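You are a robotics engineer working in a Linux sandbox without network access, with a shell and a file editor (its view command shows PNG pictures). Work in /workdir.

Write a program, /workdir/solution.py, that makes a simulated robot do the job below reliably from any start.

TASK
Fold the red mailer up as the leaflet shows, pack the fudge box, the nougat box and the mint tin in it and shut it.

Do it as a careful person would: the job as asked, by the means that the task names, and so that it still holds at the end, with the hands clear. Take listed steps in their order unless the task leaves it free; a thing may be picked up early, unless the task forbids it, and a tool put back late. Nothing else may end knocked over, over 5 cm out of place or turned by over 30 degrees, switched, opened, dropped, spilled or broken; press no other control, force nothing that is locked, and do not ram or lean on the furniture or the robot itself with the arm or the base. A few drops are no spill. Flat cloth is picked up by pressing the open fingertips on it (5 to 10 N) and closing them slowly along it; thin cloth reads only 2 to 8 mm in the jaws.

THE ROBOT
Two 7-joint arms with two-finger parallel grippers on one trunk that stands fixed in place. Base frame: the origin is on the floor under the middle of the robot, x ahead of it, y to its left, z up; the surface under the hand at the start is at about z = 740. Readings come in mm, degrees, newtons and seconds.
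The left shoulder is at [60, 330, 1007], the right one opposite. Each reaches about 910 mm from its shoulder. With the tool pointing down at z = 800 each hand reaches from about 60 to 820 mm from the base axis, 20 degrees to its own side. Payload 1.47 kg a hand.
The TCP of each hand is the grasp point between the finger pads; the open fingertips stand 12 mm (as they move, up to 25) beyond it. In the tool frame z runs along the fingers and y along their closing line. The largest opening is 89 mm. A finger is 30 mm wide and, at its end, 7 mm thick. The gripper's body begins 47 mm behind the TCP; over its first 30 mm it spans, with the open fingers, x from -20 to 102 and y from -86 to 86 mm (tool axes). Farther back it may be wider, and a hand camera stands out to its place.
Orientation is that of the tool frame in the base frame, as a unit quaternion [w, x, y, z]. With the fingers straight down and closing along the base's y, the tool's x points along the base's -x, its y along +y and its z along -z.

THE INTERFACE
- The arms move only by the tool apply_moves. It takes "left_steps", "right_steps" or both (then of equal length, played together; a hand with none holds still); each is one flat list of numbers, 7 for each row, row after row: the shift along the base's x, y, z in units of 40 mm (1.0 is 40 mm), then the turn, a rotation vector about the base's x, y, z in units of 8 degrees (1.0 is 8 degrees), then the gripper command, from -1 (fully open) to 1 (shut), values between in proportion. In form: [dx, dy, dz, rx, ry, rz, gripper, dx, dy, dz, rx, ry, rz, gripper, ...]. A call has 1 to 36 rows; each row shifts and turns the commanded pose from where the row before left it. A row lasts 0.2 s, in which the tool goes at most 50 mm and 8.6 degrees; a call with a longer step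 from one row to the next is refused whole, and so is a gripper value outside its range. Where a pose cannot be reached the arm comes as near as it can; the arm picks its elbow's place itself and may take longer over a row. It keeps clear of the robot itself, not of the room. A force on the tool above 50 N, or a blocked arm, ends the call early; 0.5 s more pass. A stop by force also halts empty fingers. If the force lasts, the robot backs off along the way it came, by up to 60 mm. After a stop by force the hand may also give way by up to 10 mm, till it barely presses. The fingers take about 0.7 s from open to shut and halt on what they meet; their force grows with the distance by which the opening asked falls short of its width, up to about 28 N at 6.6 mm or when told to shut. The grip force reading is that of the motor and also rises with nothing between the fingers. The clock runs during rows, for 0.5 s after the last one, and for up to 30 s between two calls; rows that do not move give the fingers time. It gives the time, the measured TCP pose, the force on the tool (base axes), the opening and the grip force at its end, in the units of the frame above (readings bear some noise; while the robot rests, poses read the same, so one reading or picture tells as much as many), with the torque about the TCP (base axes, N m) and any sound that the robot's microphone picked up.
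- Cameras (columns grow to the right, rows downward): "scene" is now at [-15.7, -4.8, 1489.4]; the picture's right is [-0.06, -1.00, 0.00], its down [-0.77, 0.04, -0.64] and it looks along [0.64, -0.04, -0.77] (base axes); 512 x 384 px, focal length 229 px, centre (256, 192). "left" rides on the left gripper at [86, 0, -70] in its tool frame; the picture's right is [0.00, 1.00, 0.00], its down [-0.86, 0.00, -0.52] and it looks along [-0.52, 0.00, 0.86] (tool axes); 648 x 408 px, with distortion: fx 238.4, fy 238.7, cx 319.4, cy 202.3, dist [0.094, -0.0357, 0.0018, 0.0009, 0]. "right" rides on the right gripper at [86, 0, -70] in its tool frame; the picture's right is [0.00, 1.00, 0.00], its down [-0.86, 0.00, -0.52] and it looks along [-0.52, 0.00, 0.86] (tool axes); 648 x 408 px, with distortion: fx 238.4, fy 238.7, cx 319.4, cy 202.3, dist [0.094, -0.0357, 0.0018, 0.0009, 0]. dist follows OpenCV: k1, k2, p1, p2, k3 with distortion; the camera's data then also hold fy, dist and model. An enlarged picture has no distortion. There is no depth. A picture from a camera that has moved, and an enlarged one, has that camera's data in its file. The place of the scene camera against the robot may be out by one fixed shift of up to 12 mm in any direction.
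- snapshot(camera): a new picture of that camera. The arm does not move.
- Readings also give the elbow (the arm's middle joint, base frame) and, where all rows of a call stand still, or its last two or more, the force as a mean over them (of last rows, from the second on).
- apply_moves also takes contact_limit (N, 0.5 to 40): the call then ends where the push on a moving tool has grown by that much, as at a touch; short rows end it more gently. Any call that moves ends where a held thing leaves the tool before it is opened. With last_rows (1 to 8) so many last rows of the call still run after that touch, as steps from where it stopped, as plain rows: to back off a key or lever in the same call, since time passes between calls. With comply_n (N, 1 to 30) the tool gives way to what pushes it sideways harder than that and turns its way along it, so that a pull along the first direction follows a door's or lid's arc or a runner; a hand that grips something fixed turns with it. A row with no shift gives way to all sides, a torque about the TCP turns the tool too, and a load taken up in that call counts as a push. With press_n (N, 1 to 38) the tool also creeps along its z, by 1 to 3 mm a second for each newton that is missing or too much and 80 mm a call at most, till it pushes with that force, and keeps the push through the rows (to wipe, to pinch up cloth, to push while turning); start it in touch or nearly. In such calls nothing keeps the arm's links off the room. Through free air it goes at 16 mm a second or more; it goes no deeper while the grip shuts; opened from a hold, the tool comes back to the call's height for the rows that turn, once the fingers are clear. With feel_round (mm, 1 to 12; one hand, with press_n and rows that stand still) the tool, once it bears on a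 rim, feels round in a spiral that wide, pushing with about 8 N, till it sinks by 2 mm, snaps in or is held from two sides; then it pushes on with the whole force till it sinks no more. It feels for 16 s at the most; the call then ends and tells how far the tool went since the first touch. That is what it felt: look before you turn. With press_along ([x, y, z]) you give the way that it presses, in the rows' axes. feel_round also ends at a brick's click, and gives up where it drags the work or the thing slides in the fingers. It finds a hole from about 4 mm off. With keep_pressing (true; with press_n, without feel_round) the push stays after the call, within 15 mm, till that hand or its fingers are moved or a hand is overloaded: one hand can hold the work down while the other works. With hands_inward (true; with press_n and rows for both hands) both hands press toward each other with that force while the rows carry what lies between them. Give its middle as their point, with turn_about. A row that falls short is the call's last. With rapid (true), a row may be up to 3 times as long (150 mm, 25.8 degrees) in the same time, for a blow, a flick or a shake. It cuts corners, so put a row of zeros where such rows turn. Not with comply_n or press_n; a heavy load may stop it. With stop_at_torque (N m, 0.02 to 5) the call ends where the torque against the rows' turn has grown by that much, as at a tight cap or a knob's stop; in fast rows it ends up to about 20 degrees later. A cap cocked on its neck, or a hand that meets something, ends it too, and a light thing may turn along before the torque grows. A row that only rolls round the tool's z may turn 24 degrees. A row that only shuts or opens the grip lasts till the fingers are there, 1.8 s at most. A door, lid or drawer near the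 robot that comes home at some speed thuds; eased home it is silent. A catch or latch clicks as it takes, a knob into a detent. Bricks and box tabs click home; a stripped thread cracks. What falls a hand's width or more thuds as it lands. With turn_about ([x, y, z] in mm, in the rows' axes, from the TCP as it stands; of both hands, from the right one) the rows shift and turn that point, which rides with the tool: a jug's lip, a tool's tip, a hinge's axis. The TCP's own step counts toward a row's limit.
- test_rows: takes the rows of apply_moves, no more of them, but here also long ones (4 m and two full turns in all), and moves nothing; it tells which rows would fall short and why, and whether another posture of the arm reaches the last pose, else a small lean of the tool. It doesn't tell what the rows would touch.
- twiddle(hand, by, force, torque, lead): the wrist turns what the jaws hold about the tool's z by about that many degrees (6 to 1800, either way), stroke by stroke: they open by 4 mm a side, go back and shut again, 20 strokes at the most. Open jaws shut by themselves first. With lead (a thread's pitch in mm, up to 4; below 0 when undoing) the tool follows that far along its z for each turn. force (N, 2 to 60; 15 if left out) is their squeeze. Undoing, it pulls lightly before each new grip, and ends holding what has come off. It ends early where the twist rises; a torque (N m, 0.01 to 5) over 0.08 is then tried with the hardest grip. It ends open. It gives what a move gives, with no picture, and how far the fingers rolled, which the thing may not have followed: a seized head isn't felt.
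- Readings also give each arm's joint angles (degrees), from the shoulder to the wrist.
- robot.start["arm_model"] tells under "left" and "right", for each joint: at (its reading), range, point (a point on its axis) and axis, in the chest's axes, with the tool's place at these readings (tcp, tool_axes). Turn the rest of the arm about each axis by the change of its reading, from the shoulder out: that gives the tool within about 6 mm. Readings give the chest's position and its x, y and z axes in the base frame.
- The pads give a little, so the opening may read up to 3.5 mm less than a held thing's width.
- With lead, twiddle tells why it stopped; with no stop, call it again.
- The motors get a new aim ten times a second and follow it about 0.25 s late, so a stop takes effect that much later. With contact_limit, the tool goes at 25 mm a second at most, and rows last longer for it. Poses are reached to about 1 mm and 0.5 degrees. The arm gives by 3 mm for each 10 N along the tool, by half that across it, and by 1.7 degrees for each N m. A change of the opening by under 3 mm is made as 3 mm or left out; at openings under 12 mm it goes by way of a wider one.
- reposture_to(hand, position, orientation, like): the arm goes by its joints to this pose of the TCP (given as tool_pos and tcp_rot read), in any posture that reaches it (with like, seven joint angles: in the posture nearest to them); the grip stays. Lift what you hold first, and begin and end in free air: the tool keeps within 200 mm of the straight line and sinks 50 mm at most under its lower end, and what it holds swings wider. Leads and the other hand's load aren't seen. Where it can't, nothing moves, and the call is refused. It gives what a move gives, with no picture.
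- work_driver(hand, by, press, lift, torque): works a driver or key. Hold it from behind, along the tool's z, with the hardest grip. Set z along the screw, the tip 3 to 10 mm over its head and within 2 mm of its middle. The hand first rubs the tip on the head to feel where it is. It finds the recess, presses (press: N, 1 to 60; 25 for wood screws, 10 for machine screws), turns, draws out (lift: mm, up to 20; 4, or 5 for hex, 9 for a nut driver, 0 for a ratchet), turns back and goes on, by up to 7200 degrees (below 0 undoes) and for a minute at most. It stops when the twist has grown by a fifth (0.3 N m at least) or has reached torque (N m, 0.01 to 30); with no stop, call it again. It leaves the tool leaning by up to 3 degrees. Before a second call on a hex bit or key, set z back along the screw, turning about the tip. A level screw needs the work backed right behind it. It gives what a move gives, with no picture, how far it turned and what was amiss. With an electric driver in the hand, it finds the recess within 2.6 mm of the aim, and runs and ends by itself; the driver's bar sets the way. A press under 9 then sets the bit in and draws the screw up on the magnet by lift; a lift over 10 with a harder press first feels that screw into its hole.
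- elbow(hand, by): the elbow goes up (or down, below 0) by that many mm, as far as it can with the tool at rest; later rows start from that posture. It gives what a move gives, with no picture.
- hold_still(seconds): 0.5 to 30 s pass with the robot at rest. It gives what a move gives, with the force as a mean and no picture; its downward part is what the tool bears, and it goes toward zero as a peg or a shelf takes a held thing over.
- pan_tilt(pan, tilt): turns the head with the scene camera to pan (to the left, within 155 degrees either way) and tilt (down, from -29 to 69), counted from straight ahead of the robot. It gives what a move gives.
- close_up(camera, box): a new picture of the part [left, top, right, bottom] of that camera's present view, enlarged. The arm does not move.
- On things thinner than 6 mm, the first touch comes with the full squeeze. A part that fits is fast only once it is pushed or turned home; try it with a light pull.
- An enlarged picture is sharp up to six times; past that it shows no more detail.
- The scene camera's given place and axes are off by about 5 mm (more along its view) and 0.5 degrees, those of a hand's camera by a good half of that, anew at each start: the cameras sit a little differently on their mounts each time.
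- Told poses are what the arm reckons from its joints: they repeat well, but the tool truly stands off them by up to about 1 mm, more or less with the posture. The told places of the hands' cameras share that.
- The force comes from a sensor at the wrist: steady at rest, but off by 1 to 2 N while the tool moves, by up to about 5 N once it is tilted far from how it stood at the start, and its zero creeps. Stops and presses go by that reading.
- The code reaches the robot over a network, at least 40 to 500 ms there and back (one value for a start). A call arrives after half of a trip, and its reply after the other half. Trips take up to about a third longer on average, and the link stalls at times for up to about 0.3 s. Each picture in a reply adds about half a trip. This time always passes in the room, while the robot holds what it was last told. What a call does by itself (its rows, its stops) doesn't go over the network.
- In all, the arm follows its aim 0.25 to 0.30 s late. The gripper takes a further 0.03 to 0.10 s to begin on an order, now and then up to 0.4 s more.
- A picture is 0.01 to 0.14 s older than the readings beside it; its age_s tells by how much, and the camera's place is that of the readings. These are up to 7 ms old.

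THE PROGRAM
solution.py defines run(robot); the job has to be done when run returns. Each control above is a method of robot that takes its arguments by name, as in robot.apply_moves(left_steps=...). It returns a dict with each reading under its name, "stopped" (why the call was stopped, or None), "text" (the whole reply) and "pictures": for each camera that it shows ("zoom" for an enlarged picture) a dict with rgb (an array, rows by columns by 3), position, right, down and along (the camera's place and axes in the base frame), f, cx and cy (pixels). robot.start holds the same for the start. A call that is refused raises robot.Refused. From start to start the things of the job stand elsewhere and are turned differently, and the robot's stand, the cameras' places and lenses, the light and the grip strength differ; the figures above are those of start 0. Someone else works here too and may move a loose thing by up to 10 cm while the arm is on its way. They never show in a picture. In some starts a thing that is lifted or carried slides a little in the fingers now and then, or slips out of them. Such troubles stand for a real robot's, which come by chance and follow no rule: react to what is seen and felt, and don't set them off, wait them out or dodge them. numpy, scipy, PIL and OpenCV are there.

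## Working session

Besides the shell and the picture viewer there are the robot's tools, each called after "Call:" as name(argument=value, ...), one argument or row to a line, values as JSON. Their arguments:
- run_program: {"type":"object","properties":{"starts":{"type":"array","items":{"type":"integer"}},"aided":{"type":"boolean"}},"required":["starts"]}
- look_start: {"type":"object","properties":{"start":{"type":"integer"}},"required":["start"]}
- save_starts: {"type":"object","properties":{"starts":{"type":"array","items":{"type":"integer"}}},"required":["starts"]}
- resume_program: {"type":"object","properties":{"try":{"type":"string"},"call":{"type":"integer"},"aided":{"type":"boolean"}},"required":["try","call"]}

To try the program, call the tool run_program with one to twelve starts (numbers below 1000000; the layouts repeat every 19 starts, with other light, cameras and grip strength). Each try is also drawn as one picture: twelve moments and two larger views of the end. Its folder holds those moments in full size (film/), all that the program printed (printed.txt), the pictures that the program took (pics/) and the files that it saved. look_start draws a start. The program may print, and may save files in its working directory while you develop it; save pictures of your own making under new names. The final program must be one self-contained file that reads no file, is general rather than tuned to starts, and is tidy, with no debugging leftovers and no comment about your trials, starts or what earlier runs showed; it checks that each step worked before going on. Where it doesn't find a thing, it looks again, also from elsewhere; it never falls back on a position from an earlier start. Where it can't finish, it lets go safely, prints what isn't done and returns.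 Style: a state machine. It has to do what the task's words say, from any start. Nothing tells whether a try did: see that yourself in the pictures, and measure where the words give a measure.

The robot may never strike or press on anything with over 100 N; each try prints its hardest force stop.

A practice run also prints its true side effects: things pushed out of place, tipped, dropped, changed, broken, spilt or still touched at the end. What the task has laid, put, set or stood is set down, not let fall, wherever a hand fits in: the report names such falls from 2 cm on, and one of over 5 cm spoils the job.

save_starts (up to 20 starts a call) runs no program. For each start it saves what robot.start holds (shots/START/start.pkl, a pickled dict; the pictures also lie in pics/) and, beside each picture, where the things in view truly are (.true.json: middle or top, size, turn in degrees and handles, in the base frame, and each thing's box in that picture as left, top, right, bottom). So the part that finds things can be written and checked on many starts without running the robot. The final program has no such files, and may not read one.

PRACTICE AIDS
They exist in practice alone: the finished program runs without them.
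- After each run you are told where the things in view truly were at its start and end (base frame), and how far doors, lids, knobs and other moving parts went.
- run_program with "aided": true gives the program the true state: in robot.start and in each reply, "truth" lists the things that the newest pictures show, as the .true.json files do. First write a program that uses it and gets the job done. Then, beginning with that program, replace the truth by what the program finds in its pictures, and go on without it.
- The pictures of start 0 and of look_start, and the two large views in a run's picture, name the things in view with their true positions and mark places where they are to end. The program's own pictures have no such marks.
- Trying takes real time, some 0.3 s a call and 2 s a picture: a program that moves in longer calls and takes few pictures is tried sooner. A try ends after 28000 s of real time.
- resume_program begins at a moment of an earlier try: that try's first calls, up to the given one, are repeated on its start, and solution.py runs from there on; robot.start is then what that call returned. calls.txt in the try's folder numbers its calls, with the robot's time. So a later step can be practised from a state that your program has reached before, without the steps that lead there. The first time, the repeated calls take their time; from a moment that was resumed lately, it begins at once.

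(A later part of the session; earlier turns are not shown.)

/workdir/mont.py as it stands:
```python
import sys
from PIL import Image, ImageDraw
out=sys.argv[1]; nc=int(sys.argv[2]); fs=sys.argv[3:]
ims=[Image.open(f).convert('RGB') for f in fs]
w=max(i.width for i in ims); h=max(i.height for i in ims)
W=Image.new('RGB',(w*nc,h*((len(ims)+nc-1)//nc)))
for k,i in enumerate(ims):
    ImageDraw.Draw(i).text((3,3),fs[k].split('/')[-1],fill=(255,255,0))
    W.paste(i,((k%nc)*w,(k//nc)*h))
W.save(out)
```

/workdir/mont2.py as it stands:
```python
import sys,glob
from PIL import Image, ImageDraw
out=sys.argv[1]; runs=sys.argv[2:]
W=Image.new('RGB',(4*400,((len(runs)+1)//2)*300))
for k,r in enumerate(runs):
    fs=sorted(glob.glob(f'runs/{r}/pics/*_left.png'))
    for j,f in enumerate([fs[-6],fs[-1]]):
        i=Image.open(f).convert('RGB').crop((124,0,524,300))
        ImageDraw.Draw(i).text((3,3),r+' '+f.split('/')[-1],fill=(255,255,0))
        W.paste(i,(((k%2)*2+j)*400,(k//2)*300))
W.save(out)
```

```bash
cd /workdir && python3 mont2.py /tmp/m059.png $(for s in 211 212 213 214 215 216 217 218 219; do echo 059_start$s; done); cmp solution.py runs/059_start211/solution.py && echo same; cat runs/058_start2*/printed.txt runs/059_start2*/printed.txt | sort | uniq -c; grep -n -i -E "truth|open\(|pickle|debug|start [0-9]|trial" solution.py | head
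```

```text
same
     19 The mailer is folded, packed and shut.
      1 pack: the fingers landed on the nougat box
      1 pack: the fudge box is not in the jaws
      1 raise back wall: the fingers met nothing to press on
417:            trial = state_at(at)
418:            corners = np.vstack(shape(trial))
419:            return np.concatenate([(view.project(rows @ corners, trial) * normals).sum(1) - target
```

View /tmp/m059.png

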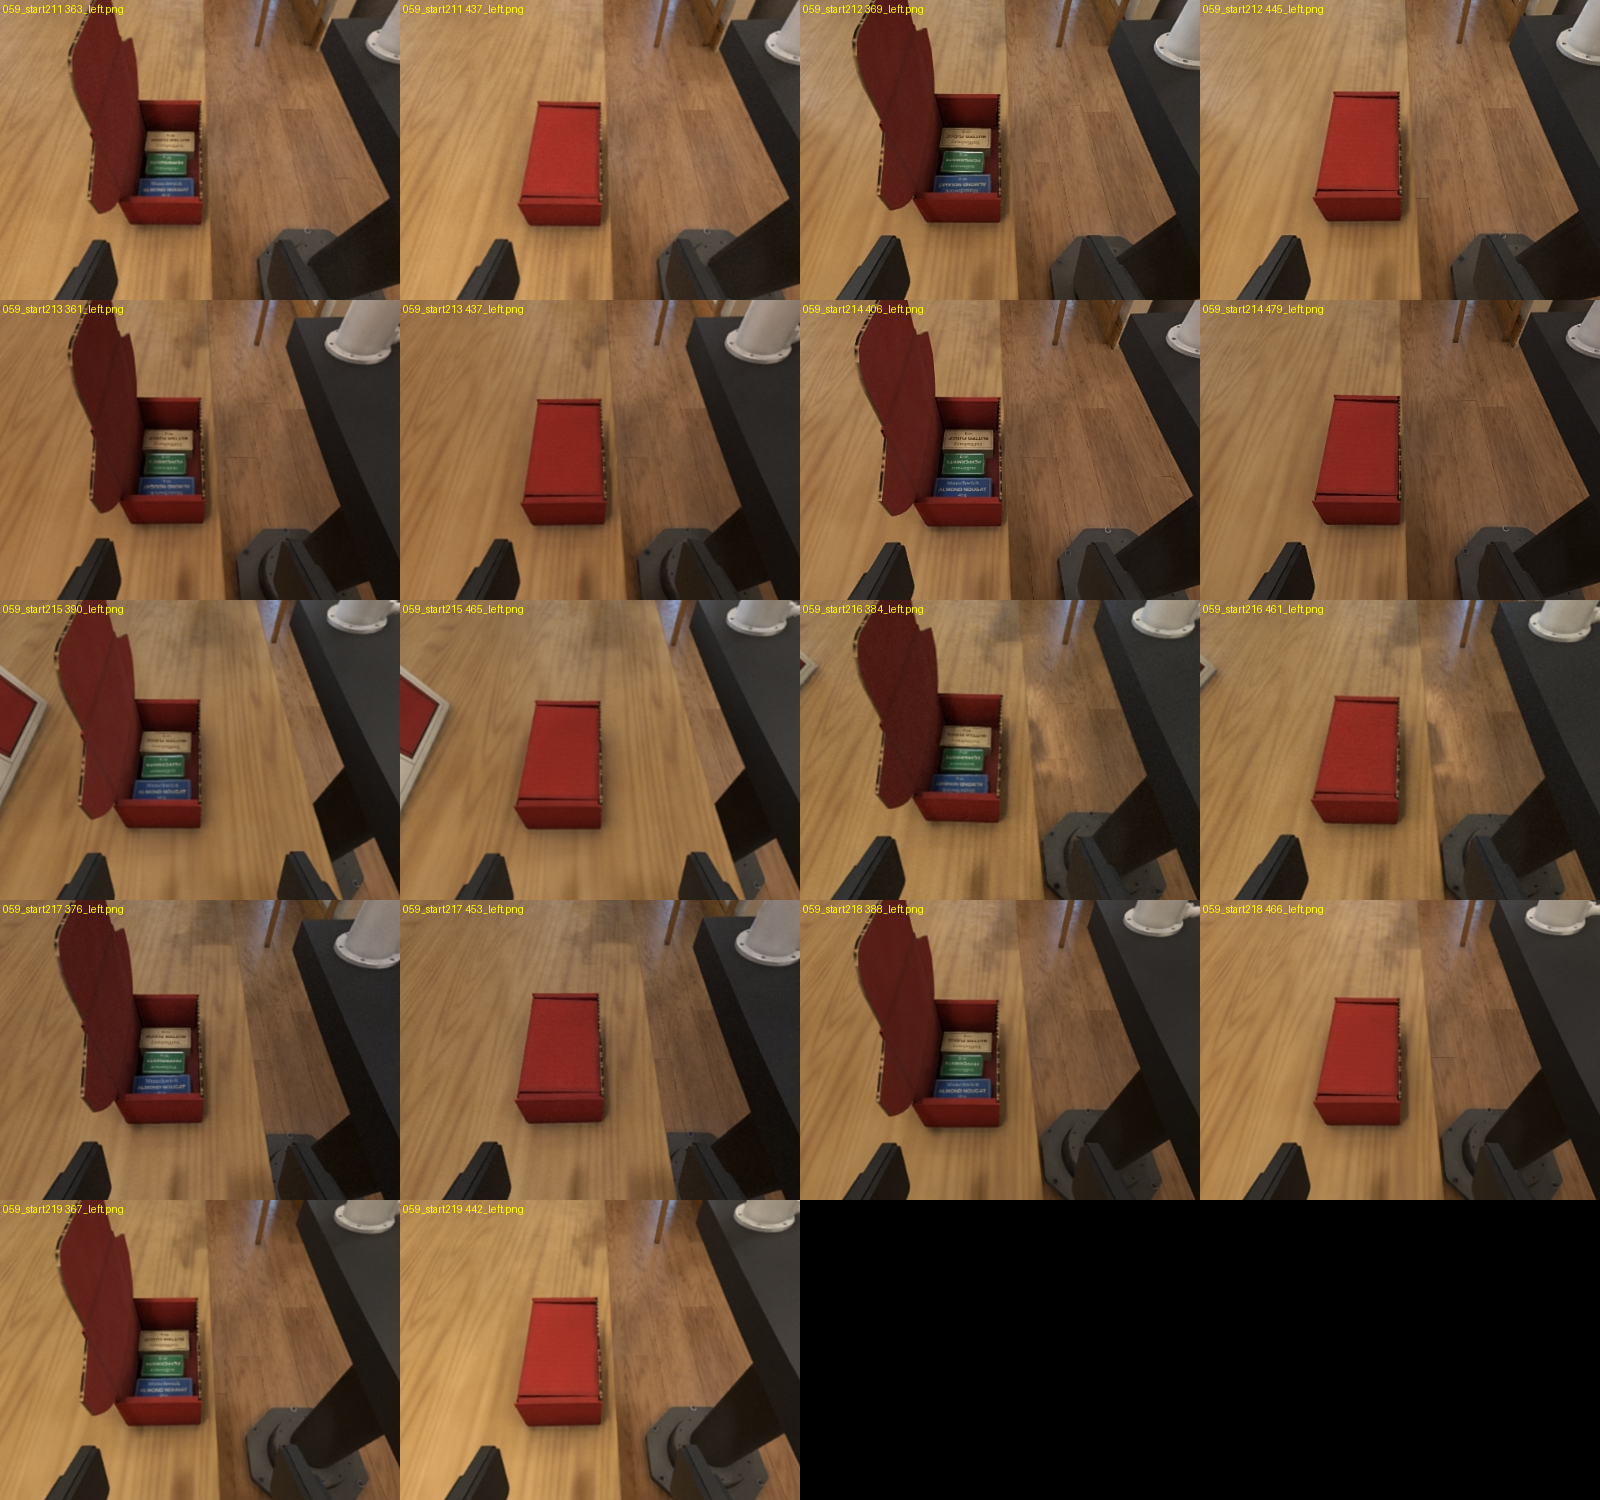

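```bash
cd /workdir && grep -n "met nothing" -B22 -A6 solution.py | head -80; sed -n 60,135p runs/059_start214/calls.txt | cut -c1-170
```

```text
720-    # -- moving
721-
722-    @property
723-    def box(self):
724-        return placed(self.mailer)
725-
726-    def near_and_far(self):
727-        """The hand on the side where the mailer is worked on, and the other one."""
728-        return self.arms.hands[::1 if self.bench.origin[1] > 0 else -1]
729-
730-    def go(self, hand, path, frame=None, **options):
731-        return self.arms.move(frame or self.box, {hand: path}, **options)
732-
733-    def both(self, pose, frame, **options):
734-        self.arms.move(frame, dict.fromkeys(self.arms.hands, pose), **options)
735-
736-    def press(self, hand, pose, by, frame=None):
737-        """Press down at the pose, aiming `by` past it."""
738-        self.go(hand, pose.moved((0, 0, 10)), frame, step=15)
739-        before = self.arms.read(hand, "ft_force")[2]
740-        self.go(hand, pose.moved(by), frame, step=3.5)
741-        if self.arms.read(hand, "ft_force")[2] - before < 4:
742:            raise Trouble("the fingers met nothing to press on")
743-
744-    def hold_down(self, hand):
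745-        """Press on a side's top. A wing that isn't folded yet leaves room only toward the front."""
746-        pose = HOLD_DOWN if self.mailer.get(f"{hand.name} wing", 0) > 70 else HOLD_DOWN.moved((-16, 0, 0), opening=32)
747-        self.go(hand, pose.moved((0, 60, 12)), step=20)
748-        self.press(hand, pose, (0, 0, -10))
60 135.2 s apply_moves
61 137.2 s reposture_to
62 137.4 s snapshot
63 137.6 s snapshot
64 138.9 s apply_moves
65 139.1 s snapshot
66 139.3 s snapshot
67 140.8 s apply_moves
68 141.0 s snapshot
69 141.2 s snapshot
70 144.5 s apply_moves
71 146.0 s apply_moves
72 147.3 s apply_moves
73 148.7 s apply_moves
74 152.6 s apply_moves
75 154.3 s apply_moves
76 156.4 s apply_moves
77 158.1 s apply_moves
78 159.8 s apply_moves
79 160.9 s apply_moves
80 162.2 s apply_moves
81 163.8 s apply_moves
82 165.9 s apply_moves
83 168.4 s apply_moves
84 170.1 s apply_moves
85 175.6 s apply_moves
86 177.1 s apply_moves
87 179.1 s apply_moves
88 180.8 s apply_moves
89 185.8 s apply_moves
90 188.5 s apply_moves
91 189.8 s apply_moves
92 192.7 s apply_moves
93 194.7 s apply_moves
94 196.6 s apply_moves
95 199.2 s apply_moves
96 200.3 s apply_moves
97 202.2 s apply_moves
98 205.1 s apply_moves
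99 206.7 s apply_moves
100 209.1 s reposture_to
101 209.3 s snapshot
102 209.5 s snapshot
103 210.9 s apply_moves
104 211.1 s snapshot
105 211.3 s snapshot
106 214.5 s apply_moves
107 216.0 s apply_moves
108 217.3 s apply_moves
109 218.8 s apply_moves
110 223.0 s apply_moves
111 224.7 s apply_moves
112 226.9 s apply_moves
113 228.6 s apply_moves
114 230.3 s apply_moves
115 231.6 s apply_moves
116 232.8 s apply_moves
117 234.6 s apply_moves
118 235.8 s apply_moves
119 237.5 s apply_moves
120 239.2 s apply_moves
121 244.7 s apply_moves
122 246.1 s apply_moves
123 248.3 s apply_moves
124 250.0 s apply_moves
125 254.9 s apply_moves
126 257.6 s apply_moves
127 258.9 s apply_moves
128 261.7 s apply_moves
129 272.4 s hold_still
130 276.1 s apply_moves
131 280.3 s apply_moves
132 281.5 s apply_moves
133 282.8 s apply_moves
134 284.8 s apply_moves
135 287.1 s reposture_to
```

```bash
cd /workdir && ls runs/059_start214/pics/*.png | xargs -n1 basename | head -40 | tr '\n' ' '; grep -n "def raise_back" -A48 solution.py
```

```text
000_left.png 000_right.png 000_scene.png 002_scene.png 003_left.png 004_right.png 010_left.png 011_right.png 013_left.png 014_right.png 017_left.png 018_right.png 039_left.png 040_right.png 051_left.png 052_right.png 061_left.png 062_right.png 064_left.png 065_right.png 081_left.png 082_right.png 084_left.png 085_right.png 088_left.png 089_right.png 127_left.png 128_right.png 131_left.png 132_right.png 168_left.png 169_right.png 171_left.png 172_right.png 179_left.png 193_left.png 195_left.png 200_left.png 201_right.png 208_right.png 944:    def raise_back_wall(self):
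945-        lifter, holder = self.near_and_far()
946-        self.look("front wall", "back wall")
947-        first = max(9.0, self.mailer["back wall"] - 8)
948-        start = behind_flap(first)
949-        if first > 9:
950-            self.go(lifter, [start.moved((0, 110, 30)), start.moved((0, 60, 0)), start], step=15)
951-        else:
952-            self.tip_onto(holder, lifter, start)
953-        floor = Pose((-2, 10, CARD), tool(-90, 0, 15), 0, (-15, 0, 0))
954-        side = Pose((0, 170, CARD), tool(-90, 0, 35), 50, (-15, 0, 0))
955-        if first < 30:
956-            self.go(holder, floor.moved((0, 25, 75)))
957-            self.press(holder, floor, (0, 0, -6))
958-            self.go(lifter, [behind_flap(a) for a in [*np.arange(first + 6, 81, 5), *range(75, 34, -5)]], step=16)
959-            self.go(holder, [floor.moved((0, 5, 20)), floor.moved((0, 80, 40))])
960-        self.press(holder, side, (0, -3, -7))
961-        self.go(lifter, [behind_flap(a) for a in np.linspace(max(first, 35), 134, 21)], step=16)
962-        self.go(lifter, behind_flap(130, 100), step=8)
963-        self.press(lifter, behind_flap(128, 62), (-6.5, 0, -26))
964-        self.arms.wait(10)
965-        self.go(lifter, [behind_flap(124, 62), behind_flap(124, 176)], step=10)
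966-        self.go(lifter, [behind_flap(a) for a in range(120, 69, -5)] + [behind_flap(70).moved((0, 110, 0))], step=16)
967-        self.go(holder, side.moved((0, 0, 40)), step=10)
968-        self.mailer.update({"back wall": 87.0, "left back ear": -13.0, "right back ear": -13.0})
969-        self.look("front wall", "back wall", "lid")
970-        self.expect("back wall", 76, 105)
971-        return "make_room"
972-
973-    def tip_onto(self, holder, lifter, peg):
974-        """Rock the blank over the table's edge, so that the flap lifts and the other hand gets under it."""
975-        self.take_hold(holder, 0)
976-        brink = Frame(self.bench.out((21 - INSET, 0, 0)), self.bench.axes)
977-        self.arms.move(brink, {holder: handle(85, 0), lifter: peg.moved((0, 60, 60))}, step=15)
978-        self.go(holder, handle(90, 0), brink.turned("y", -19, (-21, 0, 0)), turn=3)
979-        self.go(lifter, [peg.moved((0, 40, 8)), peg], brink, step=15)
980-        self.go(holder, handle(85, 0), brink, turn=3)
981-        self.held_at = Frame(self.bench.out((np.interp(self.bench.origin[0], (450, 550), (4, -10)), 0, 0)), self.bench.axes)
982-        self.arms.move(self.held_at, {holder: handle(85, 0), lifter: peg}, step=10)
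983-        self.mailer.update(x=self.held_at.origin[0], y=self.held_at.origin[1], yaw=self.held_at.yaw)
984-        self.let_go()
985-
986-    def make_room(self):
987-        """Slide the mailer away from the robot, if it is too near for the arms to reach it from the sides."""
988-        distance = 445 + abs(self.bench.origin[1]) / 4
989-        if self.mailer["x"] < distance - 15:
990-            _, hand = self.near_and_far()
991-            self.take_hold(hand, 0)
992-            self.held_at = Frame(self.bench.out((distance - self.bench.origin[0], 0, 0)), self.bench.axes)xargs: basename: terminated by signal 13
```

```bash
cd /workdir && r=runs/058_start203; python3 mont.py /tmp/s203.png 2 $r/pics/296_right.png $r/pics/298_right.png $r/pics/312_right.png $r/pics/314_right.png; grep -n "not in the jaws" -B26 -A4 solution.py | head -70; awk '$1>=255 && $1<=285' $r/calls.txt
```

```text
738-        self.go(hand, pose.moved((0, 0, 10)), frame, step=15)
739-        before = self.arms.read(hand, "ft_force")[2]
740-        self.go(hand, pose.moved(by), frame, step=3.5)
741-        if self.arms.read(hand, "ft_force")[2] - before < 4:
742-            raise Trouble("the fingers met nothing to press on")
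743-
744-    def hold_down(self, hand):
745-        """Press on a side's top. A wing that isn't folded yet leaves room only toward the front."""
746-        pose = HOLD_DOWN if self.mailer.get(f"{hand.name} wing", 0) > 70 else HOLD_DOWN.moved((-16, 0, 0), opening=32)
747-        self.go(hand, pose.moved((0, 60, 12)), step=20)
748-        self.press(hand, pose, (0, 0, -10))
749-        return pose
750-
751-    def stop_holding_down(self, hand, pose):
752-        self.go(hand, [pose.moved((0, 0, 8)), pose.moved((0, 70, 15))], step=10)
753-
754-    def take_hold(self, hand, lean=LEAN):
755-        """Grip the front wall and set it upright."""
756-        if self.holder is not hand:
757-            self.let_go()
758-            self.look("front wall")
759-            grip = handle(self.mailer["front wall"], lean, 36)
760-            self.go(hand, [grip.moved(draw=110), grip.moved(draw=60)])
761-            self.go(hand, grip, step=15)
762-            self.holder, self.held_at, self.lean = hand, self.box, lean
763-            if not 1 < self.arms.grip(hand, 0) < 6:
764:                raise Trouble("the front wall is not in the jaws")
765-            self.rest_angle, self.mailer["front wall"] = self.mailer["front wall"], 90.0
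766-            self.go(hand, handle(90, lean), turn=4)
767-
768-    def let_go(self):
--
1187-            self.go(hand, Pose((-7, 0, 82 if aimed else 137), OVER_ITEM, OPEN), frame)
1188-            aimed = frame
1189-            if not item.search([self.snap(hand.name)], item.state, (126, 126)):
1190-                item.state = None
1191-                raise Trouble(f"the {item.name} is not where it was")
1192-        return hand, frame
1193-
1194-    def pick(self, item, hand, frame):
1195-        """Grip the item across its width and lift it."""
1196-        width = item.size[1]
1197-        grip = Pose((-7, 0, 7 if item.slot else 8.5), OVER_ITEM, width + 12)
1198-        self.go(hand, grip.moved((0, 0, 30)), frame, step=15)
1199-        if self.go(hand, grip, frame, step=4, touch=8):
1200-            raise Trouble(f"the fingers landed on the {item.name}")
1201-        if self.arms.grip(hand, width - 3) > width + 3:
1202-            raise Trouble(f"the {item.name} sits askew in the jaws")
1203-        self.load = hand, grip.moved(opening=width - 3), [frame]
1204-        self.carry(item, Frame(frame.origin + (0, 0, 30), frame.axes), step=10)
1205-
1206-    def carry(self, item, frame, **options):
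1207-        """Bring the item onto that frame. Returns whether it touched something."""
1208-        hand, grip, trail = self.load
1209-        touched = self.go(hand, grip, frame, **options)
1210-        trail += [] if touched else [frame]
1211-        if self.arms.read(hand, "grasp_force") < 1.5 and self.arms.read(hand, "opening") < grip.opening + 1:
1212-            self.load = None
1213:            raise Trouble(f"the {item.name} is not in the jaws")
1214-        return touched
1215-
1216-    def search_table(self, item):
1217-        for shift in ((30, 0, 0), (-40, 110, 30), (130, 130, 30)):
--
1275-        top = Pose((-10, 0, item.size[2]), OVER_ITEM, 0)
1276-        self.go(hand, [top.moved((-20, 0, 110)), top.moved((0, 0, 30))], here)
1277-        self.go(hand, top.moved((0, 0, -4)), here, step=3, touch=5)
1278-        top.point[2] = self.arms.tip(hand, here)[2] - 1.5
1279-        self.go(hand, top, here)
1280-        self.go(hand, top, goal, step=3, turn=2)
255 503.5 s snapshot
256 507.1 s apply_moves
257 507.3 s snapshot
258 509.4 s apply_moves
259 511.7 s apply_moves
260 512.8 s apply_moves
261 514.3 s apply_moves
262 516.1 s apply_moves
263 517.9 s apply_moves
264 519.6 s apply_moves
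265 520.7 s apply_moves
266 522.6 s apply_moves
267 524.7 s apply_moves
268 528.1 s apply_moves
269 528.3 s snapshot
270 528.5 s snapshot
271 532.2 s apply_moves
272 532.3 s snapshot
273 534.0 s apply_moves
274 534.1 s snapshot
275 535.6 s apply_moves
276 537.9 s apply_moves
277 539.0 s apply_moves
278 540.5 s apply_moves
279 542.8 s apply_moves
280 543.0 s snapshot
281 545.3 s apply_moves
282 545.4 s snapshot
283 546.9 s apply_moves
284 547.0 s snapshot
285 549.3 s apply_moves
```

View /tmp/s203.png

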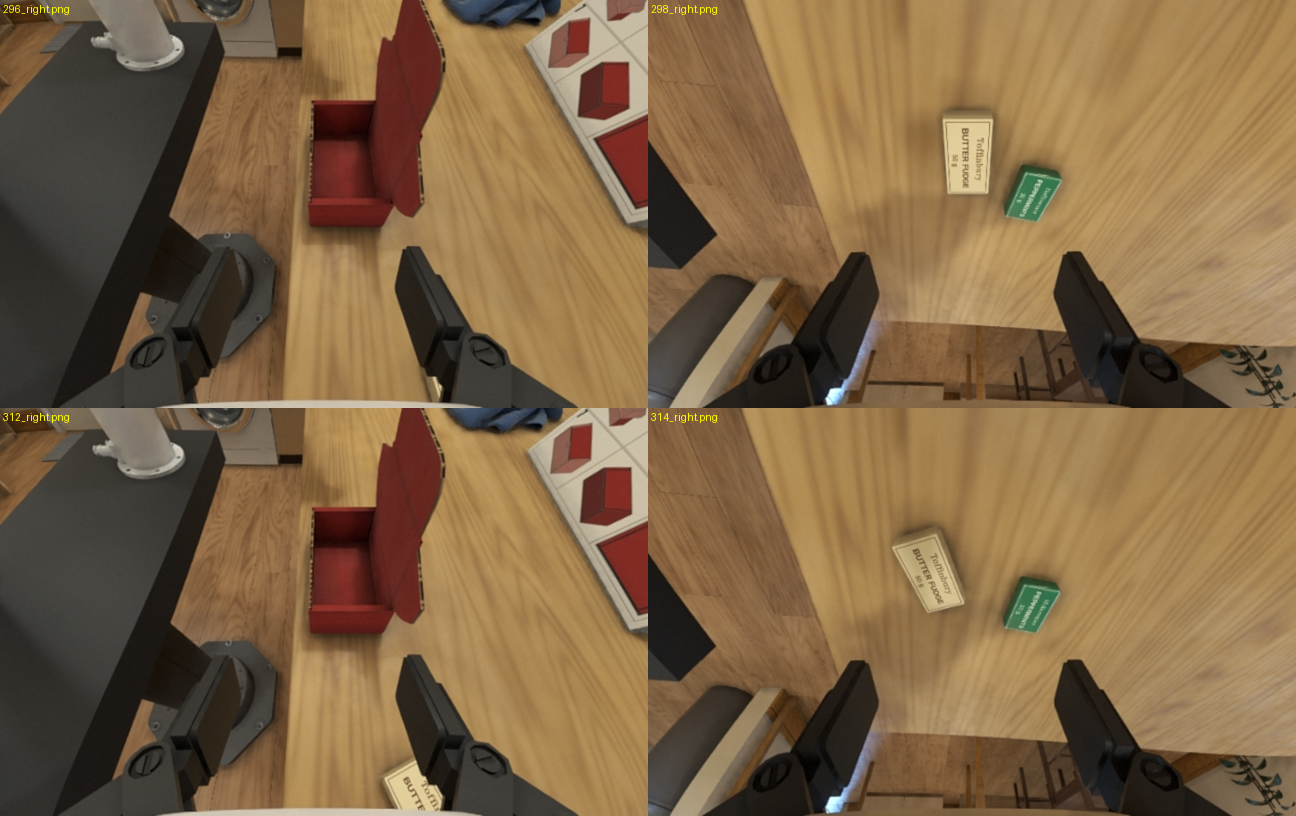

